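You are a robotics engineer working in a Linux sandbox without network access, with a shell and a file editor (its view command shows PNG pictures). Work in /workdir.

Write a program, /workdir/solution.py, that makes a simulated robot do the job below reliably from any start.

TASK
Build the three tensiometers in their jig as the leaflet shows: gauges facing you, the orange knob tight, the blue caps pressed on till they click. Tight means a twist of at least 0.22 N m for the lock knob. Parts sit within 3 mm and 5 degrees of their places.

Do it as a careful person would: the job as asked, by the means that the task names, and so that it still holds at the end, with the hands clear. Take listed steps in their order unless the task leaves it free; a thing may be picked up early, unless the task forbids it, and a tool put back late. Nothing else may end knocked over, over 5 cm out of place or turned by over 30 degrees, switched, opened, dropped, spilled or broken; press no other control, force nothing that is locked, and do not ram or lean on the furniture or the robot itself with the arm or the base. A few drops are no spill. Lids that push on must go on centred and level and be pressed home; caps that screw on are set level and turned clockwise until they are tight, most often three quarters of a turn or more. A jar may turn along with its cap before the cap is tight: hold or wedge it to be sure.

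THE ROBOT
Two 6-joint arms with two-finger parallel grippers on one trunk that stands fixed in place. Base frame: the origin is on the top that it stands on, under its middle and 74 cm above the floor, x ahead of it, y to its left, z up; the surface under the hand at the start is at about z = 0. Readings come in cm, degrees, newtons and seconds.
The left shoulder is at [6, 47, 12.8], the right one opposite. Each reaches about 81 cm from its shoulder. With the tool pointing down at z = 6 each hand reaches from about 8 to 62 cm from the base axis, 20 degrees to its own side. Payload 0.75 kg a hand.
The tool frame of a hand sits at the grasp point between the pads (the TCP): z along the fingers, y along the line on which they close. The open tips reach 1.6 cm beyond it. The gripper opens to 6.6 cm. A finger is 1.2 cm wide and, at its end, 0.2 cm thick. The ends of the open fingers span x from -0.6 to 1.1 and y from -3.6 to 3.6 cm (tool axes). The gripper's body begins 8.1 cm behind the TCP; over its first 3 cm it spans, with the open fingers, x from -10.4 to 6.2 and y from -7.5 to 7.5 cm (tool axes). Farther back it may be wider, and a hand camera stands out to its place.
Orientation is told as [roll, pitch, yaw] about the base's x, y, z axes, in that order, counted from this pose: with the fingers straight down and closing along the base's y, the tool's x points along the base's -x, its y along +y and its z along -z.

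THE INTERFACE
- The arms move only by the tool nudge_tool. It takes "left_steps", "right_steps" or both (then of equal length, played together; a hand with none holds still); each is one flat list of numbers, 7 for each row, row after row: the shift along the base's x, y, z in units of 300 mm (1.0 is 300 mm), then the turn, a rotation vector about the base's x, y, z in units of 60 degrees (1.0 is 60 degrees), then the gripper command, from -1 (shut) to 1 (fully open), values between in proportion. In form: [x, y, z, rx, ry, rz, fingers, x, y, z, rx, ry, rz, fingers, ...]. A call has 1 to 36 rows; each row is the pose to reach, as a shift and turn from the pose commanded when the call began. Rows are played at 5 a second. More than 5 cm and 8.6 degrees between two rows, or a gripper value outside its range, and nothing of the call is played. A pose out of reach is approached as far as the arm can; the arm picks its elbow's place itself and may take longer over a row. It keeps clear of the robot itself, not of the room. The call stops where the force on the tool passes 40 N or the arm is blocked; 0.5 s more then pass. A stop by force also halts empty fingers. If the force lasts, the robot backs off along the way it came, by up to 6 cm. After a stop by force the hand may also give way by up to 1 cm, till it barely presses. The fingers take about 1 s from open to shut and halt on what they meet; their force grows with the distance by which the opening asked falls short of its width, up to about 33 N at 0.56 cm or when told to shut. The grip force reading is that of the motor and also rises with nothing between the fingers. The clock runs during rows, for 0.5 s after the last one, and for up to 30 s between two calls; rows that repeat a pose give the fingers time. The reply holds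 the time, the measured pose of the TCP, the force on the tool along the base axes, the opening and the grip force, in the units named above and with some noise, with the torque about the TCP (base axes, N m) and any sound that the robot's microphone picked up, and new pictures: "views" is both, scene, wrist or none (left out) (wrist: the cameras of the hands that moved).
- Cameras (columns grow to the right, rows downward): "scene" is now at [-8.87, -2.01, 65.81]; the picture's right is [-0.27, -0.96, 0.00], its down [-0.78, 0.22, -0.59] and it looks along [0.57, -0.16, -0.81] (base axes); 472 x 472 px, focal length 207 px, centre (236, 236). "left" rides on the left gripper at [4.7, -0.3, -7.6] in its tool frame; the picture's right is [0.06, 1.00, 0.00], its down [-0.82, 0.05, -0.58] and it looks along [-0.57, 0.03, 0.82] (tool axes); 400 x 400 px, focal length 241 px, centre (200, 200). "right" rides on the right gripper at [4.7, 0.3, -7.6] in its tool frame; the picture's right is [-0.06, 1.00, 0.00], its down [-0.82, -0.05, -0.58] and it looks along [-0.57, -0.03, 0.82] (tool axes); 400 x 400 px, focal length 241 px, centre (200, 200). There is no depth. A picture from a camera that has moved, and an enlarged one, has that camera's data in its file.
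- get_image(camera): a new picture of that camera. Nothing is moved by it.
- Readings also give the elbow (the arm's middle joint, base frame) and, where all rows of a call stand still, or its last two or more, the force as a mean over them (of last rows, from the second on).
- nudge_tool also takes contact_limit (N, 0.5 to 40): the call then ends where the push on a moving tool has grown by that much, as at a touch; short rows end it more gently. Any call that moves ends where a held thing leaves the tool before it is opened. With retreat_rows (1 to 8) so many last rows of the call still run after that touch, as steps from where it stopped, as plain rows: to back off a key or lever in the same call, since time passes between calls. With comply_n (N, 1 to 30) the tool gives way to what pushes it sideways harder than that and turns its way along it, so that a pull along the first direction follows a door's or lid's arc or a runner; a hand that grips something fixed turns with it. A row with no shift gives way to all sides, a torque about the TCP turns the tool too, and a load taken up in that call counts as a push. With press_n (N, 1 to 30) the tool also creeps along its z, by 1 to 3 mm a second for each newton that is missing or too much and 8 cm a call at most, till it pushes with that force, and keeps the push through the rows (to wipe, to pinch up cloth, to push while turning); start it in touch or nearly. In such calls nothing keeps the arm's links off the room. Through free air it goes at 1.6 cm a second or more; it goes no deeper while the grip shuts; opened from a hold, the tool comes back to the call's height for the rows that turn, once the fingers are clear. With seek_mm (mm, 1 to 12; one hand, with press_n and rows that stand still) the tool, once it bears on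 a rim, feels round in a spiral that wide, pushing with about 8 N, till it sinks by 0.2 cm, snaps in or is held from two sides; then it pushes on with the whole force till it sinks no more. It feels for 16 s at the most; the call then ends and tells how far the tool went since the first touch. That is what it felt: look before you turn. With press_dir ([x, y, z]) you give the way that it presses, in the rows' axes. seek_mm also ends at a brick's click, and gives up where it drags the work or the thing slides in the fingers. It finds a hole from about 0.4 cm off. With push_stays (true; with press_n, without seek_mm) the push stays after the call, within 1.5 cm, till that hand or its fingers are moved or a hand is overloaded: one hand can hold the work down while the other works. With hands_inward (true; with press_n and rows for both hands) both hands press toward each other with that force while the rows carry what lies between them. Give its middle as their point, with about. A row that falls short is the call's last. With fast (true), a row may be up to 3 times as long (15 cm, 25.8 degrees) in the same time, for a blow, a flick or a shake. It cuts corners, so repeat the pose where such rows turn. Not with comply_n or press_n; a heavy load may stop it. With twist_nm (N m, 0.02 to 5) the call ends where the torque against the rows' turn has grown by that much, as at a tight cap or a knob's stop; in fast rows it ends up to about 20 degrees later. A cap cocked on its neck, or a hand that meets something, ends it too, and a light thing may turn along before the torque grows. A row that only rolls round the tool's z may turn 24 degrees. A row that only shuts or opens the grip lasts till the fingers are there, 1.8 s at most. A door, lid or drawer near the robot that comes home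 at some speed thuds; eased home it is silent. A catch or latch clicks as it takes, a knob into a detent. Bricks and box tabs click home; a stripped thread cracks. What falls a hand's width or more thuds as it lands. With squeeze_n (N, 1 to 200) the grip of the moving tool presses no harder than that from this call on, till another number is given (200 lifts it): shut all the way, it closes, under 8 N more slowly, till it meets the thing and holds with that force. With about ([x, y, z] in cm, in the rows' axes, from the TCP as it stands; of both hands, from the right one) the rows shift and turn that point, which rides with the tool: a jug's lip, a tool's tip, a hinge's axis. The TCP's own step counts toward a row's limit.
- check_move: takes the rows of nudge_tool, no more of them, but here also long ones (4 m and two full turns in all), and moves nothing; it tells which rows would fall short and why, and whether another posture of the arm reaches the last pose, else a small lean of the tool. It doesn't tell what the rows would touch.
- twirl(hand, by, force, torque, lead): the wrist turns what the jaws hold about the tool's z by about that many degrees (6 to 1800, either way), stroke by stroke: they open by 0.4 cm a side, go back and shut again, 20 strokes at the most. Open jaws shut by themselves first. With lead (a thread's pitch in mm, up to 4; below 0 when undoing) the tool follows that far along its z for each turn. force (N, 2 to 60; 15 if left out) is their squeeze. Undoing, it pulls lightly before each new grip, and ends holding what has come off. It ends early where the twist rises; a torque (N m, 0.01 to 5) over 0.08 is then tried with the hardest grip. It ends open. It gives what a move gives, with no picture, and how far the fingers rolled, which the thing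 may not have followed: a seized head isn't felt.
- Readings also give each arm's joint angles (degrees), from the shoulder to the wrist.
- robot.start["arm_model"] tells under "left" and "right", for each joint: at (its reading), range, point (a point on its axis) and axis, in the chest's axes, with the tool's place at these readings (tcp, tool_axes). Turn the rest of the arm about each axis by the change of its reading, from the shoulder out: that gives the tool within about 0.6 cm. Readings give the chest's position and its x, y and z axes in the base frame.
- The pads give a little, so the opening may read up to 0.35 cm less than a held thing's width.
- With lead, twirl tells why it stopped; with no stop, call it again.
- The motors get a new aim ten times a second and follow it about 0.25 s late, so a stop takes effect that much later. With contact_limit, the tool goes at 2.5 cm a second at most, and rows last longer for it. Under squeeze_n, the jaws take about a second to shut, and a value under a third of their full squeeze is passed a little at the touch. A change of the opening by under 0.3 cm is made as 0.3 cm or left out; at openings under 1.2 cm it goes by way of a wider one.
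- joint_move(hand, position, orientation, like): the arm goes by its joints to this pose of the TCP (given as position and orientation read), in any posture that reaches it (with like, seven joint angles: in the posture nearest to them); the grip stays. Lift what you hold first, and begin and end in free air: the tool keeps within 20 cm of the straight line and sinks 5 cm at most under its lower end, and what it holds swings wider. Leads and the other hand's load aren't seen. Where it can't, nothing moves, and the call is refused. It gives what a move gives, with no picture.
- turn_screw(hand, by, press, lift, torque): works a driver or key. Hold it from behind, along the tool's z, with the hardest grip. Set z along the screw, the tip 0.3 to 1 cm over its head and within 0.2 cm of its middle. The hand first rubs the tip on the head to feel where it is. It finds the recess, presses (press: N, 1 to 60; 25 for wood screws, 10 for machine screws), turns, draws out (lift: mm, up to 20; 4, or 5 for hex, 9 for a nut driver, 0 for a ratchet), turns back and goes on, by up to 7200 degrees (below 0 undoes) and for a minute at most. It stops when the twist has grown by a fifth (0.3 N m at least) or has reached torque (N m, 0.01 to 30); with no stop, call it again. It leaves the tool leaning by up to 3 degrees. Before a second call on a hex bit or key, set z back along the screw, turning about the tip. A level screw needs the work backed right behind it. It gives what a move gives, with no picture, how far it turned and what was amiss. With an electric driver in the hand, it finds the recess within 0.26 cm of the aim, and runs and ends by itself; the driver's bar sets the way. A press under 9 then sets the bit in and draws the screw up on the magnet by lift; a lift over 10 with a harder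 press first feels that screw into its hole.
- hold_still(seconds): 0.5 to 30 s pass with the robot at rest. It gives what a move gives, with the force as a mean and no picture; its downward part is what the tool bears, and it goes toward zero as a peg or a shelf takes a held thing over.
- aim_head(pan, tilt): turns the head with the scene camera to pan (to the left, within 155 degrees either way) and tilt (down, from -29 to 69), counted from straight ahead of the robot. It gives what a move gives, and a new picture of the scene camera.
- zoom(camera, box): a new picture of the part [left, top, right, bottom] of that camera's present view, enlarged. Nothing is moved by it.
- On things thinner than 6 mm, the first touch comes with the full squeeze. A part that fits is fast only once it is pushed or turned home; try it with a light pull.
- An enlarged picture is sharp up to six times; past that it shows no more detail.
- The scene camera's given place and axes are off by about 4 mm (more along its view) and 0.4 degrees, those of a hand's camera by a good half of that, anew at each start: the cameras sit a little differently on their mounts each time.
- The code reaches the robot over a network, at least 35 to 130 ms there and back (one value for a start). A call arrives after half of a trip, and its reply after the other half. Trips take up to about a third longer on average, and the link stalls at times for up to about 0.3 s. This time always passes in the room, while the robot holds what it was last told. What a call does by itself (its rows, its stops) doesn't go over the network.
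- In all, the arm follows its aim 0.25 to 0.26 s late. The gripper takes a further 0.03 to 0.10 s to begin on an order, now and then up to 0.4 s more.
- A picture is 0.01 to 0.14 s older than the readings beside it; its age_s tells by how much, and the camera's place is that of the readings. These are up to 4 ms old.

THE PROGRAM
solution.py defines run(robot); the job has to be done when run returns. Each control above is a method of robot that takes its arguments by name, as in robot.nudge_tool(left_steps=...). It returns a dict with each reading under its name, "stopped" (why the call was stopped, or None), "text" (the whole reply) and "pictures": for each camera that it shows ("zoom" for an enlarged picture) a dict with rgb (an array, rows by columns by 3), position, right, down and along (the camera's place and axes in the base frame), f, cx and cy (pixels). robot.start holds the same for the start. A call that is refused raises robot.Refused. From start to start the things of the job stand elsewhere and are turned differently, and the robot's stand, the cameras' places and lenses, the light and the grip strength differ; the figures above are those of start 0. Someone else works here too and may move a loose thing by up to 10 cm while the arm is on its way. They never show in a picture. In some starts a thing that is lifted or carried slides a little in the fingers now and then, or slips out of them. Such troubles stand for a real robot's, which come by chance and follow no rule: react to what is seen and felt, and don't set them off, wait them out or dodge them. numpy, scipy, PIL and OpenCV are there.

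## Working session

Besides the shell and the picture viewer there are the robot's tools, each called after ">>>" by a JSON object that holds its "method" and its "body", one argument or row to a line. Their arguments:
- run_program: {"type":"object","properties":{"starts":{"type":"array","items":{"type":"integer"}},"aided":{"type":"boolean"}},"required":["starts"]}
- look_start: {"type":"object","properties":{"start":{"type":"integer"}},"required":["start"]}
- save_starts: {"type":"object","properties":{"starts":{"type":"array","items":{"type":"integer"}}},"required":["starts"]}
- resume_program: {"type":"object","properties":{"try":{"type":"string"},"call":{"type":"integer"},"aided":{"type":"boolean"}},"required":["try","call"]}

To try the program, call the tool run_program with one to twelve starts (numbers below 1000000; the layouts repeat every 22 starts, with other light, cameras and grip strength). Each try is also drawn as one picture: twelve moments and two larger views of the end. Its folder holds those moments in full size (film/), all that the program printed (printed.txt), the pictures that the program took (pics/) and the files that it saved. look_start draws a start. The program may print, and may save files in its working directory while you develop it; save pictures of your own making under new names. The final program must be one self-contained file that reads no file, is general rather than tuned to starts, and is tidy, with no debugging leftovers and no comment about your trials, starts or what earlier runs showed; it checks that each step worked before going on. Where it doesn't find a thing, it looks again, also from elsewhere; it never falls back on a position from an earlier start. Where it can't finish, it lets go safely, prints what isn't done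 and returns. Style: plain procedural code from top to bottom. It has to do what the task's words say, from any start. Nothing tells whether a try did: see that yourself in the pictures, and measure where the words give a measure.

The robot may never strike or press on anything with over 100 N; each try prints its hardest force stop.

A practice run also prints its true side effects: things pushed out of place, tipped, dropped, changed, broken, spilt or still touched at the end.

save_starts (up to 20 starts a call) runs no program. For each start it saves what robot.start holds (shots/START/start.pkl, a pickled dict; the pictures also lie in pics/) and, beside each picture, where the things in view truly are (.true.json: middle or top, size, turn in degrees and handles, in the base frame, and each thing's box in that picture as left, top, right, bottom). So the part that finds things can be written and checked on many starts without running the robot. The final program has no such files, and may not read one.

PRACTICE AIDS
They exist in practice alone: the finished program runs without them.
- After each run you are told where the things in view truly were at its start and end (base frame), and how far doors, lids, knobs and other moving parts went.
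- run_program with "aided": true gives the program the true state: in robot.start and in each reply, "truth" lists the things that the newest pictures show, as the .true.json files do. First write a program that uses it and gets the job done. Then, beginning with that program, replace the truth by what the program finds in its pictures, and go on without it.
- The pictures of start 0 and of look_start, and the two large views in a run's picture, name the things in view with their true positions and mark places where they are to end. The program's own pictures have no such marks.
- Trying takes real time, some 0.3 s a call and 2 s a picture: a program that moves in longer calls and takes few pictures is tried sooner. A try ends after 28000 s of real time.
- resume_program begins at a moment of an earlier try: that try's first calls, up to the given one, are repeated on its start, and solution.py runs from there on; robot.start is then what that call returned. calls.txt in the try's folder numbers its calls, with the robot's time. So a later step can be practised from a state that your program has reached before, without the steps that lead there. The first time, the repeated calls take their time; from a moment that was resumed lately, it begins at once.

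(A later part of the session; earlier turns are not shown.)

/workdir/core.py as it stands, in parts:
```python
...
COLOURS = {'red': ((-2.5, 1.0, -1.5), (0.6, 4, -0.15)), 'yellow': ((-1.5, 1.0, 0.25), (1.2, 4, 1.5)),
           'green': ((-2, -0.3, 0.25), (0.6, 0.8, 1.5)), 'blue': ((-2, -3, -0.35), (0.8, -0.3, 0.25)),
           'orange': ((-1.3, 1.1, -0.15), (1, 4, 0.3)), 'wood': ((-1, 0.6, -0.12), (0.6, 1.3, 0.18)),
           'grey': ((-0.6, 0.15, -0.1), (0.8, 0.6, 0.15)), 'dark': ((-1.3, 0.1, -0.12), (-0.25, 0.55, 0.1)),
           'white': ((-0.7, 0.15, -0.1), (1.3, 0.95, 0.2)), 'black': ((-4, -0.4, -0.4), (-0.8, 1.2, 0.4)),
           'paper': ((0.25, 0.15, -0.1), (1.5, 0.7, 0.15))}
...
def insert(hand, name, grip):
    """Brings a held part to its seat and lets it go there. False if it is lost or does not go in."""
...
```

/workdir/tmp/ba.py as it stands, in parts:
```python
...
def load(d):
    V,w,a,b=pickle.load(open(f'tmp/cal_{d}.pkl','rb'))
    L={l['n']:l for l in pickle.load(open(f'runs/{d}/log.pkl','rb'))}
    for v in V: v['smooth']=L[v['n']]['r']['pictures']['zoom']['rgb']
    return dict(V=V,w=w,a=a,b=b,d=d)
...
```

```bash
cd /workdir && cat src/g_plan.py src/h_job.py
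```

```text
# ---------------------------------------------------------------- the parts and how to hold them

def grip_frame(heading_deg, lean_deg, height):
    """The tool's pose in a part's frame, with the pads on the part's axis at this height."""
    return shift(z=height) @ pointing(heading_deg * DEG, lean_deg * DEG) @ shift(*-PAD)


def grips(headings, leans, heights, best_lean):
    """Grips to choose from, each with a cost for being far from the best lean and from the first height."""
    return [(grip_frame(heading, lean, height), abs(lean - best_lean) / 40 + abs(height - heights[0]) / 6)
            for heading in headings for lean in leans for height in heights]


# width: between the pads; turns: in how many ways round it fits; entry: how high over its seat it first meets
# what takes it; lift: how far up it is free of its holder; push: the force that seats it.
KINDS = {
    'tip': dict(width=2.2, turns=24, entry=3.0, lift=3.0, push=7, grips=grips([0], (15, 30, 45, 57), [4.4], 45)),
    **{colour: dict(width=2.2, turns=24, entry=1.5, lift=3.0, push=8, grips=grips([0], (15, 30, 45, 57, 68), heights, 35))
       for colour, heights in (('red', (4.5, 6.3)), ('yellow', (4.5, 6.3, 8.3)), ('green', (4.5, 6.3, 8.3, 10.3)))},
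    'bar': dict(width=4.0, turns=2, entry=7.6, lift=2.0, push=8, grips=grips([90], (-18, -9, 0, 9, 18), [1.25], 0),
                skews=(0, -4, 4, -8, 8)),
    'knob': dict(width=2.9, turns=24, entry=1.35, lift=2.0, push=3, stands=0.5, grips=grips([0], (-30, -15, 0, 15, 30, 45), [1.6], 15)),
    'head': dict(width=3.0, turns=1, entry=1.6, lift=3.0, push=5,
                 grips=[(grip, cost) for grip, cost in grips((0, -15, 15, 180, 165, 195, 150, 210), range(-30, 46, 15), [3.5], 15)
                        if distance_to(HEAD[2:], apply(grip, hand_points(2.85))).min() > 0.45]),
    'cap': dict(width=2.4, turns=24, entry=0.95, lift=2.0, push=22, grips=grips([0], (-30, -15, 0, 15, 30, 45), [1.35], 25)),
}


def kind_of(name):
    return next(KINDS[word] for word in name.split() if word in KINDS)


def opening_for(name):
    return kind_of(name)['width'] + 1.8


def list_seats():
    """Each part, in the leaflet's order, with the thing that takes it and its place on that thing."""
    seats = {f'tip {index}': ('jig', (0, y, PLATE_TOP)) for index, y in enumerate(STATIONS.values())}
    seats.update({f'{colour} shaft': (f'tip {index}', (0, 0, 5.0)) for index, colour in enumerate(STATIONS)})
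    seats.update(bar=('jig', (0, 0, POST_TOP)), knob=('jig', (0, -POST_Y, POST_TOP + BAR_THICKNESS)))
    seats.update({f'head {index}': (f'{colour} shaft', (0, 0, SHAFT_LENGTH[colour] - 1.6)) for index, colour in enumerate(STATIONS)})
    seats.update({f'cap {index}': (f'head {index}', (0, 0, 4.5)) for index in range(3)})
    return seats


SEATS = list_seats()


def seat_of(name):
    base, at = SEATS[name]
    return frame(Z * yaw_of(pose('jig')), apply(pose(base), at))


def pose_cost(hand, T, rise, points, things):
    """What speaks against working at this pose of the tool and coming to it from above."""
    low, high = joints_to_read(hand, T), joints_to_read(hand, shift(z=rise) @ T)
    cost = strain(low) + strain(high) / 2
    if cost > 30 or np.abs(high - low).max() > 70 * DEG:
        return np.inf
    for height in (0, rise / 2, rise):
        room = clearance(apply(T, points) + Z * height, things)
        if room < 0.1:
            return np.inf
        cost += (max(0, 1.8 - room) / 1.1) ** 2
    return cost


def hover_height(name, T):
    """How far above T the tool is clear of a part's top."""
    return max(3.0, extent(name)[:, 2].max() + 2.5 - T[2, 3])


def plan_grip(name):
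    """Chooses the hand, its grip in the part's frame and its grip in the seat's frame."""
    kind, place, seat = kind_of(name), pose(name), seat_of(name)
    points, best, best_cost = hand_points(opening_for(name)), None, np.inf
    turns = [frame(Z * 2 * np.pi * index / kind['turns']) for index in range(kind['turns'])]
    for hand in HANDS:
        things = obstacles(hand, [other(hand)]) + guards()
        at_seat = obstacles(hand, [other(hand), name])
        for grip, dislike in sorted(kind['grips'], key=lambda option: option[1]):
            if dislike >= best_cost:
                break
            sets = [(pose_cost(hand, seat @ turn @ grip, kind['entry'] + 1.5, points, at_seat), turn @ grip) for turn in turns]
            set_cost, set_grip = min(sets, key=lambda option: option[0])
            if dislike + set_cost >= best_cost:
                continue
            for turn, skew in ((turn, skew) for turn in turns for skew in kind.get('skews', [0])):
                take_grip = turn @ shift(z=1 + abs(skew) / 28) @ frame(Y * skew * DEG) @ shift(z=-1) @ grip
                T = place @ take_grip
                cost = dislike + set_cost + abs(skew) / 3 + 0.4 * (hand != link['worker']) + pose_cost(hand, T, hover_height(name, T), points, things)
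                if cost < best_cost and is_allowed(hand, T):
                    best, best_cost = (hand, take_grip, set_grip), cost
    return best


# ---------------------------------------------------------------- looking

FIXTURES = ('jig', 'shaft board', 'gauge board')


def parts():
    return [name for name in FIXTURES + tuple(SEATS) if is_known(name)]


def extent(name, margin=0.0):
    """Points that enclose a thing, with a margin."""
    points = skin(world[name]['shape'], 3)
    return apply(pose(name), block(points.min(0) - margin, points.max(0) + margin)['corners'])


def around(point, size):
    return block(np.subtract(point, size), np.add(point, size))['corners']


def look(camera, names, points=None):
    """Takes a picture and tracks these things in it."""
    view = snap(camera, points)
    return {name: track(view, name) for name in names}


def survey():
    """Enlarged pictures of the whole mat from the head."""
    return [snap('scene', block((3, y - 21, 0), (47, y + 21, 8))['corners']) for y in (17, -17, -50)]


def take_vantage(hand, target, distance, heading_deg):
    """Brings a hand's camera to look at a point, about this far off and about from this side."""
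    things, points = obstacles(hand), hand_points(arms[hand]['opening'])
    toward = target - arms[hand]['shoulder']
    options = []
    for turn, lean, farther in np.mgrid[-90:91:15, 0:46:15, 0:13:4].reshape(3, -1).T:
        R = pointing(np.arctan2(toward[1], toward[0]) + (heading_deg + turn) * DEG, lean * DEG)
        T = shift(*target - apply(R @ arms[hand]['mount'], np.array([0, -0.3, 0.95]) * (distance + farther))) @ R
        options.append((strain(joints_to_read(hand, T)) + abs(turn) / 30 + abs(lean - 15) / 40 + farther / 4, T))
    for cost, T in sorted(options, key=lambda option: option[0])[:60]:
        if cost < 20 and clearance(apply(T, points), things) > 4:
            return travel(hand, T)
    return False


def get_bearings():
    """Parks the arms, finds every thing and learns how the arms and the cameras truly sit."""
    for hand in HANDS:
        park(hand)
    picture = note(link['robot'].aim_head(pan=-20, tilt=57))['pictures']['scene']
    put('scene camera', None, camera_reading(picture), spread(0.3, 0.55, 0.4, 0.4))
    whole = view_of('scene', picture)
    learn_mat(whole)
    list_things()
    views = survey()
    for name in FIXTURES + ('bar', 'knob', 'cap 0', 'cap 1', 'cap 2'):
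        find(name, views)
    for view in views:
        for name in parts():
            track(view, name)
    mark_leaflet(whole)
    for hand in HANDS[::-1]:
        for opening in (6.6, 2.0):
            set_fingers(hand, opening)
            view = snap(hand)
            track(view, hand)
        learn_mat(view)
        for heading in (-60, 0, 60):
            if take_vantage(hand, apply(pose('jig'), (0, 0, 4)), 26, heading):
                look(hand, parts())
        park(hand)


# ---------------------------------------------------------------- taking and setting a part

def root_of(name):
    return name if world[name]['parent'] is None else root_of(world[name]['parent'])


def holds(hand, name):
    return abs(arms[hand]['opening'] - kind_of(name)['width'] + 0.15) < 0.4


def loosen_in_hand(hand, name, slide, swivel_deg):
    """Takes in that a part may have slid along the pads and swivelled between them."""
    loosen(name, np.array([slide, 0.02, slide, 0.3 * DEG, swivel_deg * DEG, 0.3 * DEG]), pose(hand) @ shift(*PAD))


def take(hand, name, grip, lift=None):
    """Looks at a part from above and from near, grips it and lifts it. False if it is not in the hand then."""
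    root = root_of(name)
    names = [root] + [name] * (name != root)
    set_fingers(hand, opening_for(name))
    if not travel(hand, shift(z=hover_height(name, pose(name) @ grip)) @ pose(name) @ grip):
        return False
    if root != 'jig':
        loosen_on_table(root, 0.3, 2)
    seen = look(hand, riders(root), extent(root, 2))
    if not seen[name] or seen[root] is False:
        return False
    if not move(hand, shift(z=1.5) @ pose(name) @ grip, 1.2) or not look(hand, names, extent(name, 2))[name]:
        return False
    if not settle(hand, pose(name) @ grip, PAD, 0.1):
        return False
    set_fingers(hand, 0)
    if not holds(hand, name):
        set_fingers(hand, opening_for(name))
        return False
    attach(name, hand)
    loosen(name, spread(0.12, 0.08, 2.5, 2.5), pose(hand) @ shift(*PAD))
    move(hand, shift(z=kind_of(name)['lift'] + 0.5 if lift is None else lift) @ pose(hand), 0.5, push=0)
    return holds(hand, name)


def tool_for(name, grip, height):
    """The tool's pose that holds a part at this height over its seat, with about this grip."""
    held, turns = world[name]['local'], kind_of(name)['turns']
    spin = yaw_of(grip @ held)
    if turns < 24:
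        spin = np.round(spin * turns / (2 * np.pi)) * 2 * np.pi / turns
    return seat_of(name) @ frame(Z * spin, Z * height) @ inv(held)


def height_of(name):
    return pose(name)[2, 3] - seat_of(name)[2, 3]


def line_up(hand, name, grip):
    """Looks at a held part and at its seat, and brings it just over where it enters."""
    entry, base = kind_of(name)['entry'], SEATS[name][0]
    names = ['jig'] + [rider for rider in riders('jig')[1:] if name == 'bar' or rider == base] + [name]
    loosen_in_hand(hand, name, 0.2, 4)
    both = np.vstack([extent(name, 1), around(apply(seat_of(name), Z * entry), 2.5)])
    seen = [look(hand, names, both)[name], look('scene', names, np.vstack([both, around(seat_of(name)[:3, 3], 5)]))[name]]
    if not any(seen) or not move(hand, tool_for(name, grip, entry + 0.9)):
        return False
    loosen_in_hand(hand, name, 0.05, 1)
    look(hand, names, None if name == 'bar' else around(apply(seat_of(name), Z * (entry + 1.2)), 2.8))
    return settle(hand, tool_for(name, grip, entry + 0.3), world[name]['local'][:3, 3], 0.06)


def lower(hand, name, grip, most):
    """Lowers a held part step by step, pushing harder where it is held up. Gives the height at which it stays."""
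    push, entry = 0, kind_of(name)['entry']
    for _ in range(45):
        height = height_of(name)
        step = 0.35 if entry - height < 0.5 or name == 'bar' else 0.6
        if not move(hand, tool_for(name, grip, height - step), 0.15, push) or not holds(hand, name):
            break
        if 'cap' in name and (link['snapped'] or height_of(name) < -0.15):
            break
        if height_of(name) < height - 0.12:
            push = max(0, push - 2) if push < 10 else push
        elif push >= most:
            break
        else:
            push = min(most, push + 2.5 + push / 3)
    height = height_of(name)
    follow(hand, [arms[hand]['joints']] * 3, push=0)
    return height


def let_go(hand, name):
    """Opens the fingers and rises clear of a part."""
    attach(name, 'jig')
    loosen(name, spread(0.1, 0.3, 2, 2))
    set_fingers(hand, opening_for(name))
    move(hand, shift(z=min(4.0, hover_height(name, pose(hand)))) @ pose(hand), 1.0)


def check(hand, name):
    """Looks at a part that was let go, from the hand and from the head. True if it shows in its seat."""
    seen = [look(hand, ['jig', name], extent(name, 2))[name], look('scene', ['jig', name], extent(name, 5))[name]]
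    return any(seen) and is_seated(name)


def is_seated(name):
    miss = pose(name)[:3, 3] - seat_of(name)[:3, 3]
    return norm(miss[:2]) < 0.35 and -0.3 < miss[2] < kind_of(name).get('stands', 0) + 0.25 and tilt_of(pose(name)) < 7 * DEG


def insert(hand, name, grip):
    """Brings a held part to its seat and lets it go there. False if it is lost or does not go in."""
    kind = kind_of(name)
    for attempt in range(5):
        if not holds(hand, name) or not travel(hand, tool_for(name, grip, kind['entry'] + 2.7)) or not holds(hand, name):
            return False
        if line_up(hand, name, grip):
            link['snapped'] = False
            if lower(hand, name, grip, kind['push']) < kind.get('stands', 0) + 0.3 and holds(hand, name):
                if name == 'bar':
                    move(hand, shift(0.25) @ pose(hand), push=0)
                let_go(hand, name)
                return True
            move(hand, shift(z=kind['entry'] + 1 - height_of(name)) @ pose(hand), 0.4, push=0)
        loosen_in_hand(hand, name, 0.4, 8)
    return False


def locate(name):
    """Looks over the table again, and finds anew whatever is no longer where it was."""
    for hand in HANDS:
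        park(hand)
    views = survey()
    for thing in FIXTURES[1:] + tuple(SEATS):
        if thing == name or world[thing]['parent'] is None:
            if not (is_known(thing) and any([track(view, thing) for view in views])):
                find(thing, views)
    return is_known(name)


def fit(name):
    """Takes a part to its seat, and begins anew where something goes wrong."""
    for attempt in range(4):
        if (attempt or not is_known(name)) and not locate(name):
            continue
        if is_seated(name):
            return True
        plan = plan_grip(name)
        if plan is None:
            continue
        hand, take_grip, set_grip = plan
        link['worker'] = hand
        park(other(hand))
        if take(hand, name, take_grip) and insert(hand, name, set_grip) and check(hand, name):
            return True
        if load_of(hand):
            if holds(hand, name):
                return False
            put(name, None, LOST, np.zeros(6))
    return False


# ---------------------------------------------------------------- the knob, the gauges and the caps

def tighten():
    """Turns the knob in quarter turns that keep the fingers off the green shaft, till a fresh grip can't turn it."""
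    def grip(heading_deg):
        return shift(z=height_of('knob') + 2.3) @ seat_of('knob') @ pointing(heading_deg * DEG, 0)

    _, hand, heading = min((sum(strain(joints_to_read(hand, grip(heading - back))) for back in (0, 45, 90)), hand, heading)
                           for hand in HANDS for heading in (135, -45))
    park(other(hand))
    set_fingers(hand, 3.9)
    if not travel(hand, shift(z=2.5) @ grip(heading)):
        return False
    held_up = tight = False
    for stroke in range(36):
        if stroke % 4 == 0 or held_up:
            put('knob', 'jig', shift(0, -POST_Y, (inv(pose('jig')) @ pose('knob'))[2, 3]), spread(0.02, 0.12, 0.5, 5))
            look(hand, ['jig', 'bar', 'knob'], extent('knob', 2))
        if not settle(hand, grip(heading), Z, 0.1):
            break
        set_fingers(hand, 0)
        if not holds(hand, 'knob'):
            break
        start = arms[hand]['joints']
        path = [start + np.eye(6)[5] * angle * DEG for angle in (range(1, 13) if held_up else range(3, 91, 3))]
        follow(hand, path, push=2, twist_nm=0.3)
        twisted = 'torque' in (link['reply']['stopped'] or '')
        tight, held_up = held_up and twisted and arms[hand]['joints'][5] - start[5] < 6 * DEG, twisted
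        set_fingers(hand, 3.9)
        if tight:
            break
    set_fingers(hand, 3.9)
    move(hand, shift(z=3) @ pose(hand), 1.0)
    loosen('knob', spread(0.02, 0.12, 0.5, 5))
    return check(hand, 'knob') and tight and height_of('knob') < 0.15


def turn_of(name):
    return yaw_of(inv(seat_of(name)) @ pose(name))


def straighten(name):
    """Turns a seated gauge till it faces the front."""
    for _ in range(3):
        plan = abs(turn_of(name)) > 1.8 * DEG and plan_grip(name)
        if not plan:
            break
        hand, grip, _ = plan
        park(other(hand))
        if take(hand, name, grip, 0):
            loosen_in_hand(hand, name, 0.05, 2)
            look(hand, [name], extent(name, 1))
            move(hand, pose(name) @ frame(-Z * turn_of(name)) @ inv(world[name]['local']), push=0)
            let_go(hand, name)
        check(hand, name)
    return is_seated(name) and abs(turn_of(name)) < 4 * DEG


def press_home(name):
    """Presses a cap with the shut fingertips till it snaps, unless it has done so already."""
    hand = link['worker']
    if link['snapped']:
        return True
    tips = shift(-0.35, 0, -1.7)
    options = [shift(*apply(pose(name), Z * 1.8)) @ pointing(heading * DEG, lean * DEG) @ tips for heading in range(0, 360, 30) for lean in (0, 10, 20)]
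    goal = min(options, key=lambda T: strain(joints_to_read(hand, shift(z=2) @ T)) + 3 * tilt_of(T @ pointing(0, 0)))
    set_fingers(hand, 0.8)
    if travel(hand, shift(z=1.5) @ goal) and settle(hand, shift(z=0.4) @ goal, Z * 1.7, 0.1):
        for push in (0, 8, 15, 21, 26, 31):
            if link['snapped'] or not move(hand, shift(z=-0.3) @ goal, 0.15, push):
                break
        move(hand, shift(z=3) @ goal, 0.5, push=0)
    set_fingers(hand, opening_for(name))
    loosen(name, spread(0.1, 0.15, 2, 2))
    return check(hand, name) and link['snapped']


def build():
    """Goes through the leaflet. Gives what is left undone."""
    get_bearings()
    names = list(SEATS)
    for index, name in enumerate(names):
        if not fit(name):
            return names[index:]
        if name == 'knob' and not tighten() or 'head' in name and not straighten(name) or 'cap' in name and not press_home(name):
            return names[index:]
    for hand in HANDS:
        park(hand)
    for name in names[8:]:
        loosen(name, spread(0.05, 0.03, 1, 2))
    look('scene', ['jig'] + names[3:], extent('jig', 9))
    return [name for name in names[8:11] if not straighten(name)]


def run(robot):
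    begin(robot)
    undone = build()
    for hand in HANDS:
        park(hand)
    print('Not done: ' + ', '.join(undone) if undone else 'The three tensiometers are built.')
```

```bash
cd /workdir && cat dbg.py tmp/sol_full.py tmp/harness.py lg.sh ov.py; ls runs | tr '\n' ' '
```

```text
import numpy as np, cv2, pickle, glob
from PIL import Image
import core as c
np.set_printoptions(precision=2,suppress=True,linewidth=170)
def overlay(view,names=None,scale=2,gamma=.8):
    im=cv2.resize((255*(view['smooth'].clip(0,255)/255.)**gamma).astype('u1'),None,fx=scale,fy=scale,interpolation=cv2.INTER_CUBIC)
    for n in (names if names is not None else [n for n,x in c.world.items() if x['shape']]):
        T=c.pose(n); P,D=c.visible_edges(view,n,T)
        for u in c.project(view,c.apply(c.inv(c.pose(view['camera']))@T,P)):
            cv2.circle(im,tuple(np.round(((u+.5)*scale-.5)*16).astype(int).tolist()),12,(255,0,255),-1,cv2.LINE_AA,4)
    return im
def sheet(ims,out='/workdir/tmp/a.png',cols=3,size=560):
    ims=[cv2.resize(i,(size,size),interpolation=cv2.INTER_AREA) for i in ims]
    while len(ims)%cols: ims.append(0*ims[0])
    Image.fromarray(np.vstack([np.hstack(ims[i:i+cols]) for i in range(0,len(ims),cols)])).save(out)
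class Fake:
    def __init__(s,st): s.start=st
LOG=[]; CNT=[0]
class Rec:
    def __init__(s,robot):
        s.robot=robot; s.start=robot.start; s.Refused=robot.Refused; LOG.append(dict(call='start',args={},r=robot.start,n=0))
    def __getattr__(s,name):
        def f(**kw):
            pre={h:(a['joints'].copy(),a.get('aim',a['joints']).copy()) for h,a in c.arms.items()}
            r=getattr(s.robot,name)(**kw); CNT[0]+=1
            LOG.append(dict(call=name,args=kw,r={k:v for k,v in r.items() if k!='pictures'},n=CNT[0],pre=pre))
            if r.get('stopped'): say('STOPPED',r['stopped'])
            for line in r['text'].split('\n'):
                if not line.startswith(('t:','left_','right_','chest','head pan','left joints','right joints')) and name!='zoom' and line.strip(): say('  text:',line[:300])
            return r
        return f
OUT=[]
def say(*a):
    line='%d '%CNT[0]+' '.join('%.2f'%x if isinstance(x,float) else str(x) for x in a); OUT.append(line)
    open('log.txt','a').write(line+'\n')
def dump():
    for e in LOG: e['r']={k:v for k,v in e['r'].items() if k!='pictures'}
    pickle.dump(LOG,open('log.pkl','wb')); pickle.dump(STAT,open('stat.pkl','wb'))
LAST={}
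def hook(save=True):
    m0,t0,s0=c.match,c.track,c.snap
    def match(view,name,T,cov): LAST[name]=f=m0(view,name,T,cov); return f
    def track(view,name,within=None):
        r=t0(view,name,within); f=LAST[name]
        if f: say('   track',view['camera'],name,r,'n',f['count'],'fit %.2f col %.2f'%(f['fit'],f['colour']),'step',f['step']*[1,1,1,57.3,57.3,57.3])
        return r
    c.match,c.track=match,track
def shot(view,tag='',names=None):
    cv2.imwrite('ov_%04d_%s.jpg'%(CNT[0],tag.replace(' ','_')),overlay(view,names)[...,::-1])
def d6(A,B): return c.difference(A,B)*[1,1,1,57.3,57.3,57.3]
def truth(name):
    key={'tip':'porous','shaft':'tensiometer shaft','bar':'steady','knob':'knob','head':'gauge head','cap':'filler'}
    k=[v for w,v in key.items() if w in name.split()]
    if 'board' in name: k=[name]
    ts=[x for x in (LOG[-1]['r'].get('truth') or []) if k and k[0] in x['name']]
    if not ts: return ''
    h={'porous':3.25,'steady':.6,'knob':1.1,'gauge head':2.71,'filler':.9}.get(k[0]) or c.SHAFT_LENGTH.get(name.split()[0],3)/2
    m=c.apply(c.pose(name),(0,0,h)); t=min(ts,key=lambda x:c.norm(np.array(x['centre'])-m))
    return 'truth-est %s tilt %s/%.1f yaw %s/%.1f'%(np.array(t['centre'])-m,t.get('tilt'),c.tilt_of(c.pose(name))*57.3,t.get('yaw'),c.yaw_of(c.pose(name))*57.3)
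def trace(pics=True):
    """Logs the core's steps."""
    def wrap(n,after):
        f0=getattr(c,n)
        def f(*a,**k): r=f0(*a,**k); after(r,*a,**k); return r
        setattr(c,n,f)
    m0=c.match
    def match(view,name,T,cov): LAST[name]=f=m0(view,name,T,cov); return f
    c.match=match; VIEW=[None]
    def snapped(v,*a,**k): VIEW[0]=v
    wrap('snap',snapped)
    def looked(r,camera,names,points=None):
        say('look',camera,' | '.join('%s %s%s'%(n,{True:'+',False:'NO',None:'?'}[r[n]],' %.2f,%.2f d%.2f'%(LAST[n]['fit'],LAST[n]['colour'],c.norm(LAST[n]['step'][:3])) if LAST.get(n) else '') for n in names if r[n] is not None or len(names)<4),truth(names[-1]) if len(names)<9 else '')
        if pics: shot(VIEW[0],camera)
    wrap('look',looked)
    def went(r,hand,goal,pace=0,push=None,**k):
        L=c.load_of(hand); R=c.link['reply']
        p=c.world[L]['local'][:3,3] if L else c.PAD
        say('  move',hand[0],'' if r else 'FAILED','miss',c.apply(c.pose(hand),p)-c.apply(goal,p),'%.1fdeg'%(c.norm(d6(c.pose(hand),goal)[3:])),'push',push if push is None else float(push),'F',R[hand+'_contact_force'],'h %.2f'%c.height_of(L) if L in c.SEATS else '','gap',R[hand+'_finger_gap'])
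    wrap('move',went)
    wrap('travel',lambda r,hand,goal: say('travel',hand,r,'t',c.link['reply']['t'],'q',(c.arms[hand]['joints']*57.3).round(0),'miss',d6(c.pose(hand),goal)[:3]))
    wrap('set_fingers',lambda r,hand,o: say('fingers',hand,o,c.link['reply'][hand+'_finger_gap'],c.link['reply'][hand+'_grip_force']))
    def planned(r,name,*a,**k):
        if not r: return say('PLAN',name,'none')
        g=lambda T:'(head %.0f lean %.0f z %.1f)'%(np.arctan2(-T[1,0],-T[0,0])*57.3,np.arcsin(np.clip(-T[2,0],-1,1))*57.3,T[2,3])
        say('PLAN',name,r[0],g(c.pose(name)@r[1]),g(c.seat_of(name)@r[2]))
    wrap('plan_grip',planned)
    for n in ('take','line_up','lower','find','insert','check','locate','tighten','straighten','press_home'):
        wrap(n,lambda r,*a,n=n,**k: say(n.upper(),[x for x in a if isinstance(x,str)],r))
    f0=c.fit
    def fit(name):
        checkpoint(name); r=f0(name); say('FIT',name,r,d6(c.pose(name),c.seat_of(name)),'t',c.link['reply']['t']); return r
    c.fit=fit
    t0=c.track
    def track(view,name,within=None):
        r=t0(view,name,within); f=LAST.get(name)
        if f and name not in c.HANDS:
            P,_=c.colour_probes(view,name,c.pose(name))
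            if len(P)>3:
                F=c.sample(c.colour_features(view),c.project(view,c.apply(c.inv(c.pose(view['camera']))@c.pose(name),P)))-c.belief['mat'][view['camera']]
                STAT.append((CNT[0],view['camera'],name,r,f['fit'],f['colour'],f['count'],c.world[name]['parent'],F[::1+len(F)//40]))
        return r
    c.track=track
STAT=[]
def checkpoint(tag):
    say('CHECKPOINT',tag,CNT[0]); pickle.dump((c.world,c.arms,c.belief,{k:v for k,v in c.link.items() if k not in('robot','reply')},CNT[0]),open('cp_%s.pkl'%tag.replace(' ','_'),'wb'))
def restore(path,robot):
    w,a,b,l,n=pickle.load(open(path,'rb'))
    for t,s in ((c.world,w),(c.arms,a),(c.belief,b),(c.link,l)): t.clear(); t.update(s)
    for name,node in c.world.items():
        k={'jig':'JIG','shaft board':'SHAFT_BOARD','gauge board':'GAUGE_BOARD','bar':'BAR','knob':'KNOB'}.get(name) or {'tip':'TIP','head':'HEAD','cap':'CAP'}.get(name.split()[0])
        if k: node['shape']=getattr(c,k)
    c.link.update(robot=robot,reply=robot.start); CNT[0]=n
import sys; sys.path.insert(0, '/workdir')
import dbg, core as c
dbg.trace()
def run(robot):
    try:
        c.run(dbg.Rec(robot))
    finally:
        dbg.dump()
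import sys,pickle,time; sys.path.insert(0,'/workdir')
import dbg, core as c
from core import *
LAY=pickle.load(open('/workdir/tmp/layouts.pkl','rb'))
def oracle(hand,T): return clearance(apply(T,hand_points(5.5)),guards(),table=False)>0.6
c.is_allowed=oracle
def setup(s):
    st=pickle.load(open(f'/workdir/shots/{s}/start.pkl','rb')); begin(dbg.Fake(st)); list_things(); L=LAY[s]; Z6=np.zeros(6)
    by=lambda k:[t for t in L['things'] if k in t['name']]
    put('jig',None,shift(round(L['jig'][0,3]/5)*5+.5,L['jig'][1,3]),Z6)
    if L['leaflet']: put('leaflet',None,L['leaflet'][0],Z6,L['leaflet'][1])
    tips=by('porous'); yaw=(tips[0]['yaw']+180)*DEG; mid=np.mean([t['centre'] for t in tips],0)*(1,1,0)
    put('shaft board',None,frame(Z*yaw,mid)@shift(4.2),Z6)
    for t in by('tensiometer shaft'):
        n={7.5:'red',9.5:'yellow',11.5:'green'}[t['size'][2]]+' shaft'; world[n]['local']=inv(pose('shaft board'))@shift(*t['centre'][:2],BOARD_TOP)
    hs=sorted(by('gauge head'),key=lambda t:-t['centre'][1]); gb=by('gauge board')
    yaw=(gb[0]['yaw']+90)*DEG if gb else (hs[0]['yaw']+76)*DEG
    put('gauge board',None,frame(Z*yaw,np.array((gb[0] if gb else hs[1])['centre'])*(1,1,0)),Z6)
    for i,t in enumerate(hs): world[f'head {i}']['local']=world[f'head {i}']['local']@frame(Z*((t['yaw']+90)*DEG-yaw))
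    b=by('steady')[0]; put('bar',None,frame(Z*(b['yaw']+90)*DEG,np.array(b['centre'])*(1,1,0)),Z6)
    put('knob',None,shift(*by('knob')[0]['centre'][:2]),Z6)
    for i,t in enumerate(by('filler')): put(f'cap {i}',None,shift(*t['centre'][:2]),Z6)
    for h in HANDS:
        arms[h]['joints']=joints_for(h,shift(*arms[h]['shoulder']*(1,1,0))@shift(23,0,29)@pointing(0,10*DEG))
g=lambda T:'%.0f/%.0f'%(np.arctan2(-T[1,0],-T[0,0])*57.3,np.arcsin(np.clip(-T[2,0],-1,1))*57.3)
def cost(name,plan):
    hand,a,b=plan; pts=hand_points(opening_for(name)); T=pose(name)@a
    return pose_cost(hand,T,hover_height(name,T),pts,obstacles(hand,[other(hand)])+guards()),pose_cost(hand,seat_of(name)@b,kind_of(name)['entry']+1.5,pts,obstacles(hand,[other(hand),name]))
if __name__=='__main__':
  for s in [int(a) for a in sys.argv[1:]]:
    setup(s); t0=time.time(); line=[]
    for name in SEATS:
        plan=plan_grip(name)
        if plan is None: line.append(name+' NONE')
        else:
            link['worker']=plan[0]; a,b=cost(name,plan)
            if a+b>4: line.append('%s %s %s>%s h%.0f (%.0f,%.0f)'%(name,plan[0][0],g(pose(name)@plan[1]),g(seat_of(name)@plan[2]),plan[1][2,3],a,b))
        put(name,'jig',inv(pose('jig'))@seat_of(name),np.zeros(6))
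    print(s,'%.0fs'%(time.time()-t0),' | '.join(line),flush=True)
#!/bin/bash
# lg.sh run from to [width]
awk -v a=$2 -v b=$3 '$1>=a && $1<=b' /workdir/runs/$1/log.txt | cut -c1-${4:-190}
import sys,glob,cv2,numpy as np
from PIL import Image
d=sys.argv[1]; cols=int(sys.argv[2]); size=int(sys.argv[3]); ims=[]
for n in sys.argv[4:]:
    for f in sorted(glob.glob(f'/workdir/runs/{d}/ov_{int(n):04d}_*.jpg')):
        im=cv2.resize(cv2.imread(f),(size,size),interpolation=cv2.INTER_AREA); cv2.putText(im,f.split('ov_')[1][:-4],(4,16),0,.5,(0,255,255),1); ims.append(im)
while len(ims)%cols: ims.append(0*ims[0])
cv2.imwrite('/workdir/tmp/a.png',np.vstack([np.hstack(ims[i:i+cols]) for i in range(0,len(ims),cols)]))
003_start0 004_start0 005_start0 005_start1 005_start2 005_start3 006_start1 007_start1 008_start0 008_start1 008_start10 008_start2 008_start3 008_start4 008_start5 008_start6 008_start7 008_start8 008_start9 009_start0 010_start0 010_start2 010_start5 011_start0 011_start2 011_start5 012_start0 013_start0 014_start0 015_start0 016_start0 017_start0 018_start0 019_start0 020_start1 020_start2 020_start3 020_start4 020_start5 020_start6 020_start7 020_start8 021_start8 
```

View /workdir/start0/pics/000_scene.png

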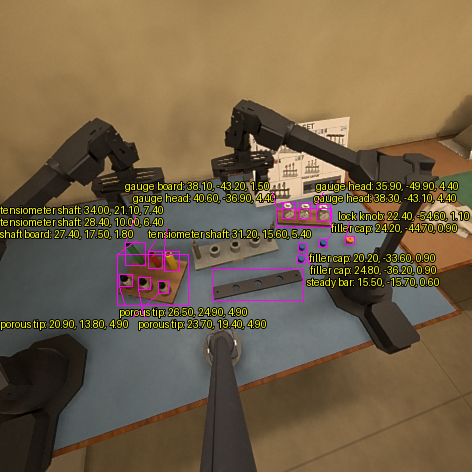

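```bash
cd /workdir && for s in 1 2 3 4 5 6 7 8; do echo "== $s"; grep -E "FIT|TIGHTEN|STRAIGHTEN|PRESS_HOME|LOCATE|PLAN.*none" runs/020_start$s/log.txt | cut -c1-110 | tail -n 22; done; ls runs/020_start7 | grep -v ov_ | tr '\n' ' '
```

```text
== 1
58 FIT tip 0 True [  0.     0.04  -0.02   0.2   -0.25 -29.94] t 110.00
98 FIT tip 1 True [ -0.01  -0.01  -0.04   0.02  -0.09 -29.8 ] t 164.70
135 FIT tip 2 True [   0.07    0.02   -0.02    0.13    0.1  -135.12] t 226.90
164 FIT red shaft True [  0.05  -0.06   0.01   0.07  -0.29 -86.58] t 274.80
197 FIT yellow shaft True [   0.04   -0.04    0.01   -0.06   -0.21 -105.15] t 326.50
197 PLAN green shaft none
201 LOCATE ['green shaft'] True
201 PLAN green shaft none
204 LOCATE ['green shaft'] True
204 PLAN green shaft none
207 LOCATE ['green shaft'] True
207 PLAN green shaft none
207 FIT green shaft False [-0.5  46.3  -5.01 -0.04 -0.06 -0.96] t 334.30
== 2
60 FIT tip 0 True [  0.06  -0.05  -0.02  -0.17  -0.24 -14.51] t 111.10
95 FIT tip 1 True [ 0.01 -0.06 -0.04 -0.25 -0.04 89.96] t 163.20
136 FIT tip 2 True [   0.06   -0.02   -0.04    0.19    0.01 -135.35] t 230.90
174 FIT red shaft True [ -0.04   0.04  -0.02   0.03  -0.57 -60.87] t 286.90
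207 FIT yellow shaft True [  0.07   0.12   0.03   0.29  -0.12 -14.96] t 341.10
207 PLAN green shaft none
211 LOCATE ['green shaft'] True
211 PLAN green shaft none
214 LOCATE ['green shaft'] True
214 PLAN green shaft none
217 LOCATE ['green shaft'] True
217 PLAN green shaft none
217 FIT green shaft False [-3.02 45.55 -5.01 -0.08  0.15  3.28] t 347.50
== 3
64 FIT tip 0 True [ 0.01 -0.03 -0.01  0.08 -0.08 -0.4 ] t 120.00
97 FIT tip 1 True [ 0.06 -0.05 -0.07 -0.3  -0.19 59.73] t 169.90
132 FIT tip 2 True [   0.08    0.02   -0.03    0.11    0.11 -135.55] t 232.30
163 FIT red shaft True [ 0.05  0.04  0.02 -0.14 -0.02 91.02] t 286.40
193 FIT yellow shaft True [  0.08   0.1    0.08   0.93  -1.01 -73.02] t 339.30
229 FIT green shaft True [-0.17  0.01  0.04  0.08 -0.07 89.28] t 394.00
280 FIT bar True [-0.04  0.03  0.07 -0.04 -0.16  0.34] t 465.60
312 FIT knob True [-0.04 -0.    0.62 -0.12 -1.54 70.66] t 512.30
523 TIGHTEN [] False
== 4
57 FIT tip 0 True [  0.07   0.04  -0.02   0.13  -0.12 -15.51] t 105.10
91 FIT tip 1 True [  0.06   0.02  -0.03   0.27  -0.3  -59.91] t 154.60
129 FIT tip 2 True [   0.05    0.04   -0.05    0.11   -0.02 -105.38] t 207.90
158 FIT red shaft True [ -0.06   0.02   0.01   0.46  -0.33 -45.48] t 250.50
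184 FIT yellow shaft True [ -0.01   0.03   0.01   0.26  -0.4  -43.66] t 288.30
216 FIT green shaft True [  0.29  -0.01   0.06  -0.83   0.67 -43.56] t 336.40
361 FIT bar True [ 0.04  0.09 -0.01 -0.04 -0.28 -0.17] t 534.10
389 FIT knob True [ -0.01  -0.01   0.58  -0.92  -0.74 107.72] t 577.90
540 TIGHTEN [] True
566 FIT head 0 True [-0.02 -0.01 -0.02  0.14 -3.74  0.33] t 1018.40
566 STRAIGHTEN ['head 0'] True
592 FIT head 1 True [-0.08 -0.03  0.02  0.2  -3.69  0.44] t 1058.80
592 STRAIGHTEN ['head 1'] True
676 FIT head 2 False [ 0.02 -0.04  2.37 -0.08 -0.18 -0.47] t 1157.10
== 5
65 FIT tip 0 True [-0.03 -0.04 -0.03  0.07 -0.27 -0.38] t 122.20
105 FIT tip 1 True [   0.02   -0.03   -0.04    0.25    0.   -165.55] t 190.50
146 FIT tip 2 True [   0.04    0.03   -0.01    0.04   -0.15 -120.04] t 259.10
175 FIT red shaft True [ 0.02 -0.05  0.02 -0.25 -0.04 88.81] t 311.30
205 FIT yellow shaft True [-0.08 -0.04 -0.   -0.21  0.02 73.7 ] t 358.00
205 PLAN green shaft none
209 LOCATE ['green shaft'] True
209 PLAN green shaft none
212 LOCATE ['green shaft'] True
212 PLAN green shaft none
215 LOCATE ['green shaft'] True
215 PLAN green shaft none
215 FIT green shaft False [-1.   45.51 -4.97  0.18 -0.12  9.61] t 366.30
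== 6
65 FIT tip 0 True [ -0.01  -0.03  -0.04   0.07  -0.17 -43.72] t 116.60
101 FIT tip 1 True [  0.04  -0.08  -0.1    0.02  -0.11 -30.  ] t 166.40
141 FIT tip 2 True [-0.    0.   -0.03  0.03 -0.04 15.14] t 224.60
169 FIT red shaft True [  0.04   0.01   0.01   0.    -0.56 -61.84] t 266.50
205 FIT yellow shaft True [ 0.01 -0.01 -0.   -0.18 -0.19 43.78] t 316.10
241 FIT green shaft True [ -0.02  -0.01  -0.01  -0.47  -0.31 -27.03] t 365.40
306 FIT bar True [ 0.04 -0.09 -0.02  0.03  0.03  0.16] t 451.70
340 FIT knob True [-0.06 -0.02  0.59  0.38 -0.35 17.63] t 500.20
534 TIGHTEN [] False
== 7
122 FIT tip 2 True [  0.04  -0.03  -0.04   0.14  -0.1  -90.78] t 211.00
151 FIT red shaft True [  0.02  -0.04   0.01   0.4    0.07 -44.43] t 257.90
185 FIT yellow shaft True [-0.01 -0.01  0.01  0.11 -0.03  2.94] t 307.10
218 FIT green shaft True [  0.01   0.07   0.03   0.31  -0.29 -44.  ] t 359.10
262 FIT bar True [ 0.15 -0.02 -0.08  0.05  0.26  0.01] t 424.80
292 FIT knob True [ -0.    -0.05   0.53   0.37   0.2  106.06] t 473.40
441 TIGHTEN [] True
468 FIT head 0 True [-0.07  0.09  0.02  0.36 -3.82  0.34] t 924.50
468 STRAIGHTEN ['head 0'] True
495 FIT head 1 True [ 0.    0.06  0.   -0.16 -3.6   0.18] t 966.70
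495 STRAIGHTEN ['head 1'] True
522 FIT head 2 True [ 0.    0.07 -0.01 -0.27 -3.76 -0.  ] t 1007.80
522 STRAIGHTEN ['head 2'] True
558 FIT cap 0 True [ 0.02  0.02  0.03 -0.92 -4.58 22.99] t 1063.10
558 PRESS_HOME ['cap 0'] True
589 FIT cap 1 True [ 0.02 -0.08  0.04  0.23 -5.5   1.78] t 1111.40
589 PRESS_HOME ['cap 1'] True
617 FIT cap 2 True [ -0.01  -0.05   0.04   2.43  -4.38 -38.72] t 1152.10
617 PRESS_HOME ['cap 2'] True
619 STRAIGHTEN ['head 0'] True
619 STRAIGHTEN ['head 1'] True
619 STRAIGHTEN ['head 2'] True
== 8
62 FIT tip 0 True [ 0.03  0.04 -0.01 -0.29 -0.   45.47] t 112.40
102 FIT tip 1 True [  0.06   0.03  -0.01   0.23  -0.38 -59.8 ] t 169.20
133 FIT tip 2 True [  0.06   0.04  -0.02   0.14  -0.36 -74.95] t 213.60
161 FIT red shaft True [ -0.03  -0.03   0.01   0.42  -0.3  -43.43] t 256.80
189 FIT yellow shaft True [  0.03   0.01   0.01   0.11  -0.34 -15.67] t 298.20
218 FIT green shaft True [  0.02  -0.05   0.03   0.33  -0.72 -44.44] t 343.90
227 LOCATE ['bar'] True
276 FIT bar True [ 0.07  0.11  0.02 -0.11  0.07 -0.05] t 427.70
284 LOCATE ['knob'] True
290 LOCATE ['knob'] True
296 LOCATE ['knob'] True
298 FIT knob False [-18.2  -12.58 -11.73   0.     0.   -13.9 ] t 467.20
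calls.txt cp_bar.pkl cp_cap_0.pkl cp_cap_1.pkl cp_cap_2.pkl cp_green_shaft.pkl cp_head_0.pkl cp_head_1.pkl cp_head_2.pkl cp_knob.pkl cp_red_shaft.pkl cp_tip_0.pkl cp_tip_1.pkl cp_tip_2.pkl cp_yellow_shaft.pkl film film.png log.pkl log.txt pics printed.txt solution.py stat.pkl 
```

```bash
cd /workdir && cat > tmp/colstat.py <<'E'
import pickle,glob,sys,numpy as np,collections
sys.path.insert(0,'/workdir')
import core as c
np.set_printoptions(precision=2,suppress=True,linewidth=170)
col=lambda n:{'tip':'black','head':'white','cap':'blue','knob':'orange','bar':'dark','jig':'grey','gauge':'wood','shaft':'wood'}.get(n.split()[0],n.split()[0])
D=collections.defaultdict(list)
for f in sorted(sum([glob.glob('/workdir/runs/%s/stat.pkl'%a) for a in sys.argv[1:]],[])):
    for n,cam,name,r,fit,colour,count,parent,F in pickle.load(open(f,'rb')):
        D[col(name),'scene' if 'scene' in cam else 'hand'].append((f.split('/')[-2],n,name,r,fit,colour,count,parent,F))
for k in sorted(D):
    L=[e for e in D[k] if e[4]>0.4]
    M=np.array([np.median(e[-1],0) for e in L]); A=np.vstack([e[-1] for e in L])
    fits=np.array([e[4] for e in D[k]]); cols=np.array([e[5] for e in L])
    print(k,len(D[k]),'fit pct',np.percentile(fits,[1,10,50]),'col pct',np.percentile(cols,[1,10,50]))
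    print('   medians lo',np.percentile(M,0.5,axis=0),'hi',np.percentile(M,99.5,axis=0),' 5-95:',np.percentile(M,5,axis=0),np.percentile(M,95,axis=0),'bounds',c.COLOURS[k[0]])
E
python3 tmp/colstat.py '020_*'
```

```text
('black', 'hand') 179 fit pct [0.64 0.73 0.81] col pct [0.83 0.91 1.  ]
   medians lo [-2.77  0.15 -0.03] hi [-1.27  0.79  0.04]  5-95: [-2.57  0.22 -0.02] [-1.5   0.66  0.02] bounds ((-4, -0.4, -0.4), (-0.8, 1.2, 0.4))
('black', 'scene') 90 fit pct [0.71 0.73 0.81] col pct [0.21 0.33 1.  ]
   medians lo [-2.05  0.06 -0.36] hi [-0.55  1.37  0.44]  5-95: [-2.   0.3 -0.3] [-0.66  1.33  0.35] bounds ((-4, -0.4, -0.4), (-0.8, 1.2, 0.4))
('blue', 'hand') 61 fit pct [0.6  0.64 0.83] col pct [0.71 0.91 1.  ]
   medians lo [-1.23 -0.85 -0.08] hi [-0.44 -0.52 -0.03]  5-95: [-1.14 -0.8  -0.08] [-0.55 -0.57 -0.04] bounds ((-2, -3, -0.35), (0.8, -0.3, 0.25))
('blue', 'scene') 159 fit pct [0.78 0.83 0.86] col pct [0.96 1.   1.  ]
   medians lo [-1.13 -0.84 -0.08] hi [-0.34 -0.59 -0.03]  5-95: [-1.05 -0.81 -0.07] [-0.48 -0.64 -0.04] bounds ((-2, -3, -0.35), (0.8, -0.3, 0.25))
('dark', 'hand') 124 fit pct [0.72 0.88 0.94] col pct [0.39 0.53 0.75]
   medians lo [-1.37  0.28 -0.04] hi [-0.41  0.5   0.  ]  5-95: [-1.2   0.31 -0.03] [-0.47  0.45 -0.  ] bounds ((-1.3, 0.1, -0.12), (-0.25, 0.55, 0.1))
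('dark', 'scene') 77 fit pct [0.08 0.91 0.96] col pct [0.59 0.77 0.94]
   medians lo [-1.1   0.13 -0.03] hi [-0.35  0.4  -0.01]  5-95: [-1.07  0.32 -0.03] [-0.38  0.38 -0.02] bounds ((-1.3, 0.1, -0.12), (-0.25, 0.55, 0.1))
('green', 'hand') 61 fit pct [0.8  0.85 0.93] col pct [0.8  0.95 1.  ]
   medians lo [-1.24  0.15  0.51] hi [-0.65  0.66  0.67]  5-95: [-1.19  0.2   0.54] [-0.71  0.55  0.64] bounds ((-2, -0.3, 0.25), (0.6, 0.8, 1.5))
('green', 'scene') 44 fit pct [0.21 0.34 0.93] col pct [0.75 0.9  0.99]
   medians lo [-0.88  0.17  0.48] hi [-0.54  0.61  0.64]  5-95: [-0.83  0.17  0.54] [-0.58  0.52  0.64] bounds ((-2, -0.3, 0.25), (0.6, 0.8, 1.5))
('grey', 'hand') 268 fit pct [0.58 0.68 0.8 ] col pct [0.17 0.74 0.93]
   medians lo [-0.76  0.28 -0.  ] hi [0.25 0.47 0.03]  5-95: [-0.5   0.32  0.  ] [0.16 0.41 0.02] bounds ((-0.6, 0.15, -0.1), (0.8, 0.6, 0.15))
('grey', 'scene') 168 fit pct [0.65 0.74 0.8 ] col pct [0.71 0.83 0.94]
   medians lo [-0.3   0.34  0.  ] hi [0.31 0.43 0.02]  5-95: [-0.24  0.35  0.01] [0.2  0.39 0.02] bounds ((-0.6, 0.15, -0.1), (0.8, 0.6, 0.15))
('orange', 'hand') 81 fit pct [0.45 0.48 0.59] col pct [0.47 0.58 0.78]
   medians lo [-0.9   1.03 -0.04] hi [-0.22  2.08  0.25]  5-95: [-0.76  1.2  -0.01] [-0.32  2.06  0.24] bounds ((-1.3, 1.1, -0.15), (1, 4, 0.3))
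('orange', 'scene') 57 fit pct [0.62 0.73 0.8 ] col pct [0.6  0.85 1.  ]
   medians lo [-0.81  1.09 -0.05] hi [-0.15  1.96  0.19]  5-95: [-0.68  1.41  0.02] [-0.16  1.9   0.17] bounds ((-1.3, 1.1, -0.15), (1, 4, 0.3))
('red', 'hand') 60 fit pct [0.72 0.85 0.92] col pct [0.38 0.85 0.99]
   medians lo [-1.44  1.24 -0.5 ] hi [-0.56  1.91 -0.11]  5-95: [-1.31  1.31 -0.49] [-0.69  1.89 -0.34] bounds ((-2.5, 1.0, -1.5), (0.6, 4, -0.15))
('red', 'scene') 37 fit pct [0.28 0.86 0.94] col pct [0.89 0.93 1.  ]
   medians lo [-1.05  1.37 -0.5 ] hi [-0.6   1.91 -0.3 ]  5-95: [-0.99  1.41 -0.5 ] [-0.64  1.9  -0.31] bounds ((-2.5, 1.0, -1.5), (0.6, 4, -0.15))
('white', 'hand') 78 fit pct [0.52 0.55 0.77] col pct [0.33 0.51 0.78]
   medians lo [-0.82  0.35 -0.  ] hi [0.25 0.6  0.03]  5-95: [-0.77  0.42  0.  ] [0.12 0.57 0.03] bounds ((-0.7, 0.15, -0.1), (1.3, 0.95, 0.2))
('white', 'scene') 69 fit pct [0.78 0.81 0.87] col pct [0.66 0.75 0.94]
   medians lo [-0.39  0.41  0.  ] hi [0.13 0.59 0.03]  5-95: [-0.36  0.44  0.  ] [0.08 0.57 0.03] bounds ((-0.7, 0.15, -0.1), (1.3, 0.95, 0.2))
('wood', 'hand') 142 fit pct [0.77 0.81 0.89] col pct [0.49 0.69 0.87]
   medians lo [-0.86  0.51 -0.02] hi [0.05 1.18 0.09]  5-95: [-0.73  0.78 -0.  ] [-0.1   1.14  0.07] bounds ((-1, 0.6, -0.12), (0.6, 1.3, 0.18))
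('wood', 'scene') 99 fit pct [0.85 0.86 0.94] col pct [0.44 0.8  0.92]
   medians lo [-0.57  0.53 -0.02] hi [0.02 1.05 0.04]  5-95: [-0.5   0.67 -0.01] [0.01 1.03 0.04] bounds ((-1, 0.6, -0.12), (0.6, 1.3, 0.18))
('yellow', 'hand') 62 fit pct [0.76 0.84 0.92] col pct [0.62 0.86 0.99]
   medians lo [-1.04  1.56  0.37] hi [-0.23  2.53  0.81]  5-95: [-1.    1.65  0.43] [-0.37  2.46  0.77] bounds ((-1.5, 1.0, 0.25), (1.2, 4, 1.5))
('yellow', 'scene') 34 fit pct [0.72 0.89 0.92] col pct [0.28 0.86 0.97]
   medians lo [-0.65  0.84  0.16] hi [-0.13  2.31  0.75]  5-95: [-0.62  1.5   0.39] [-0.29  2.28  0.72] bounds ((-1.5, 1.0, 0.25), (1.2, 4, 1.5))
```

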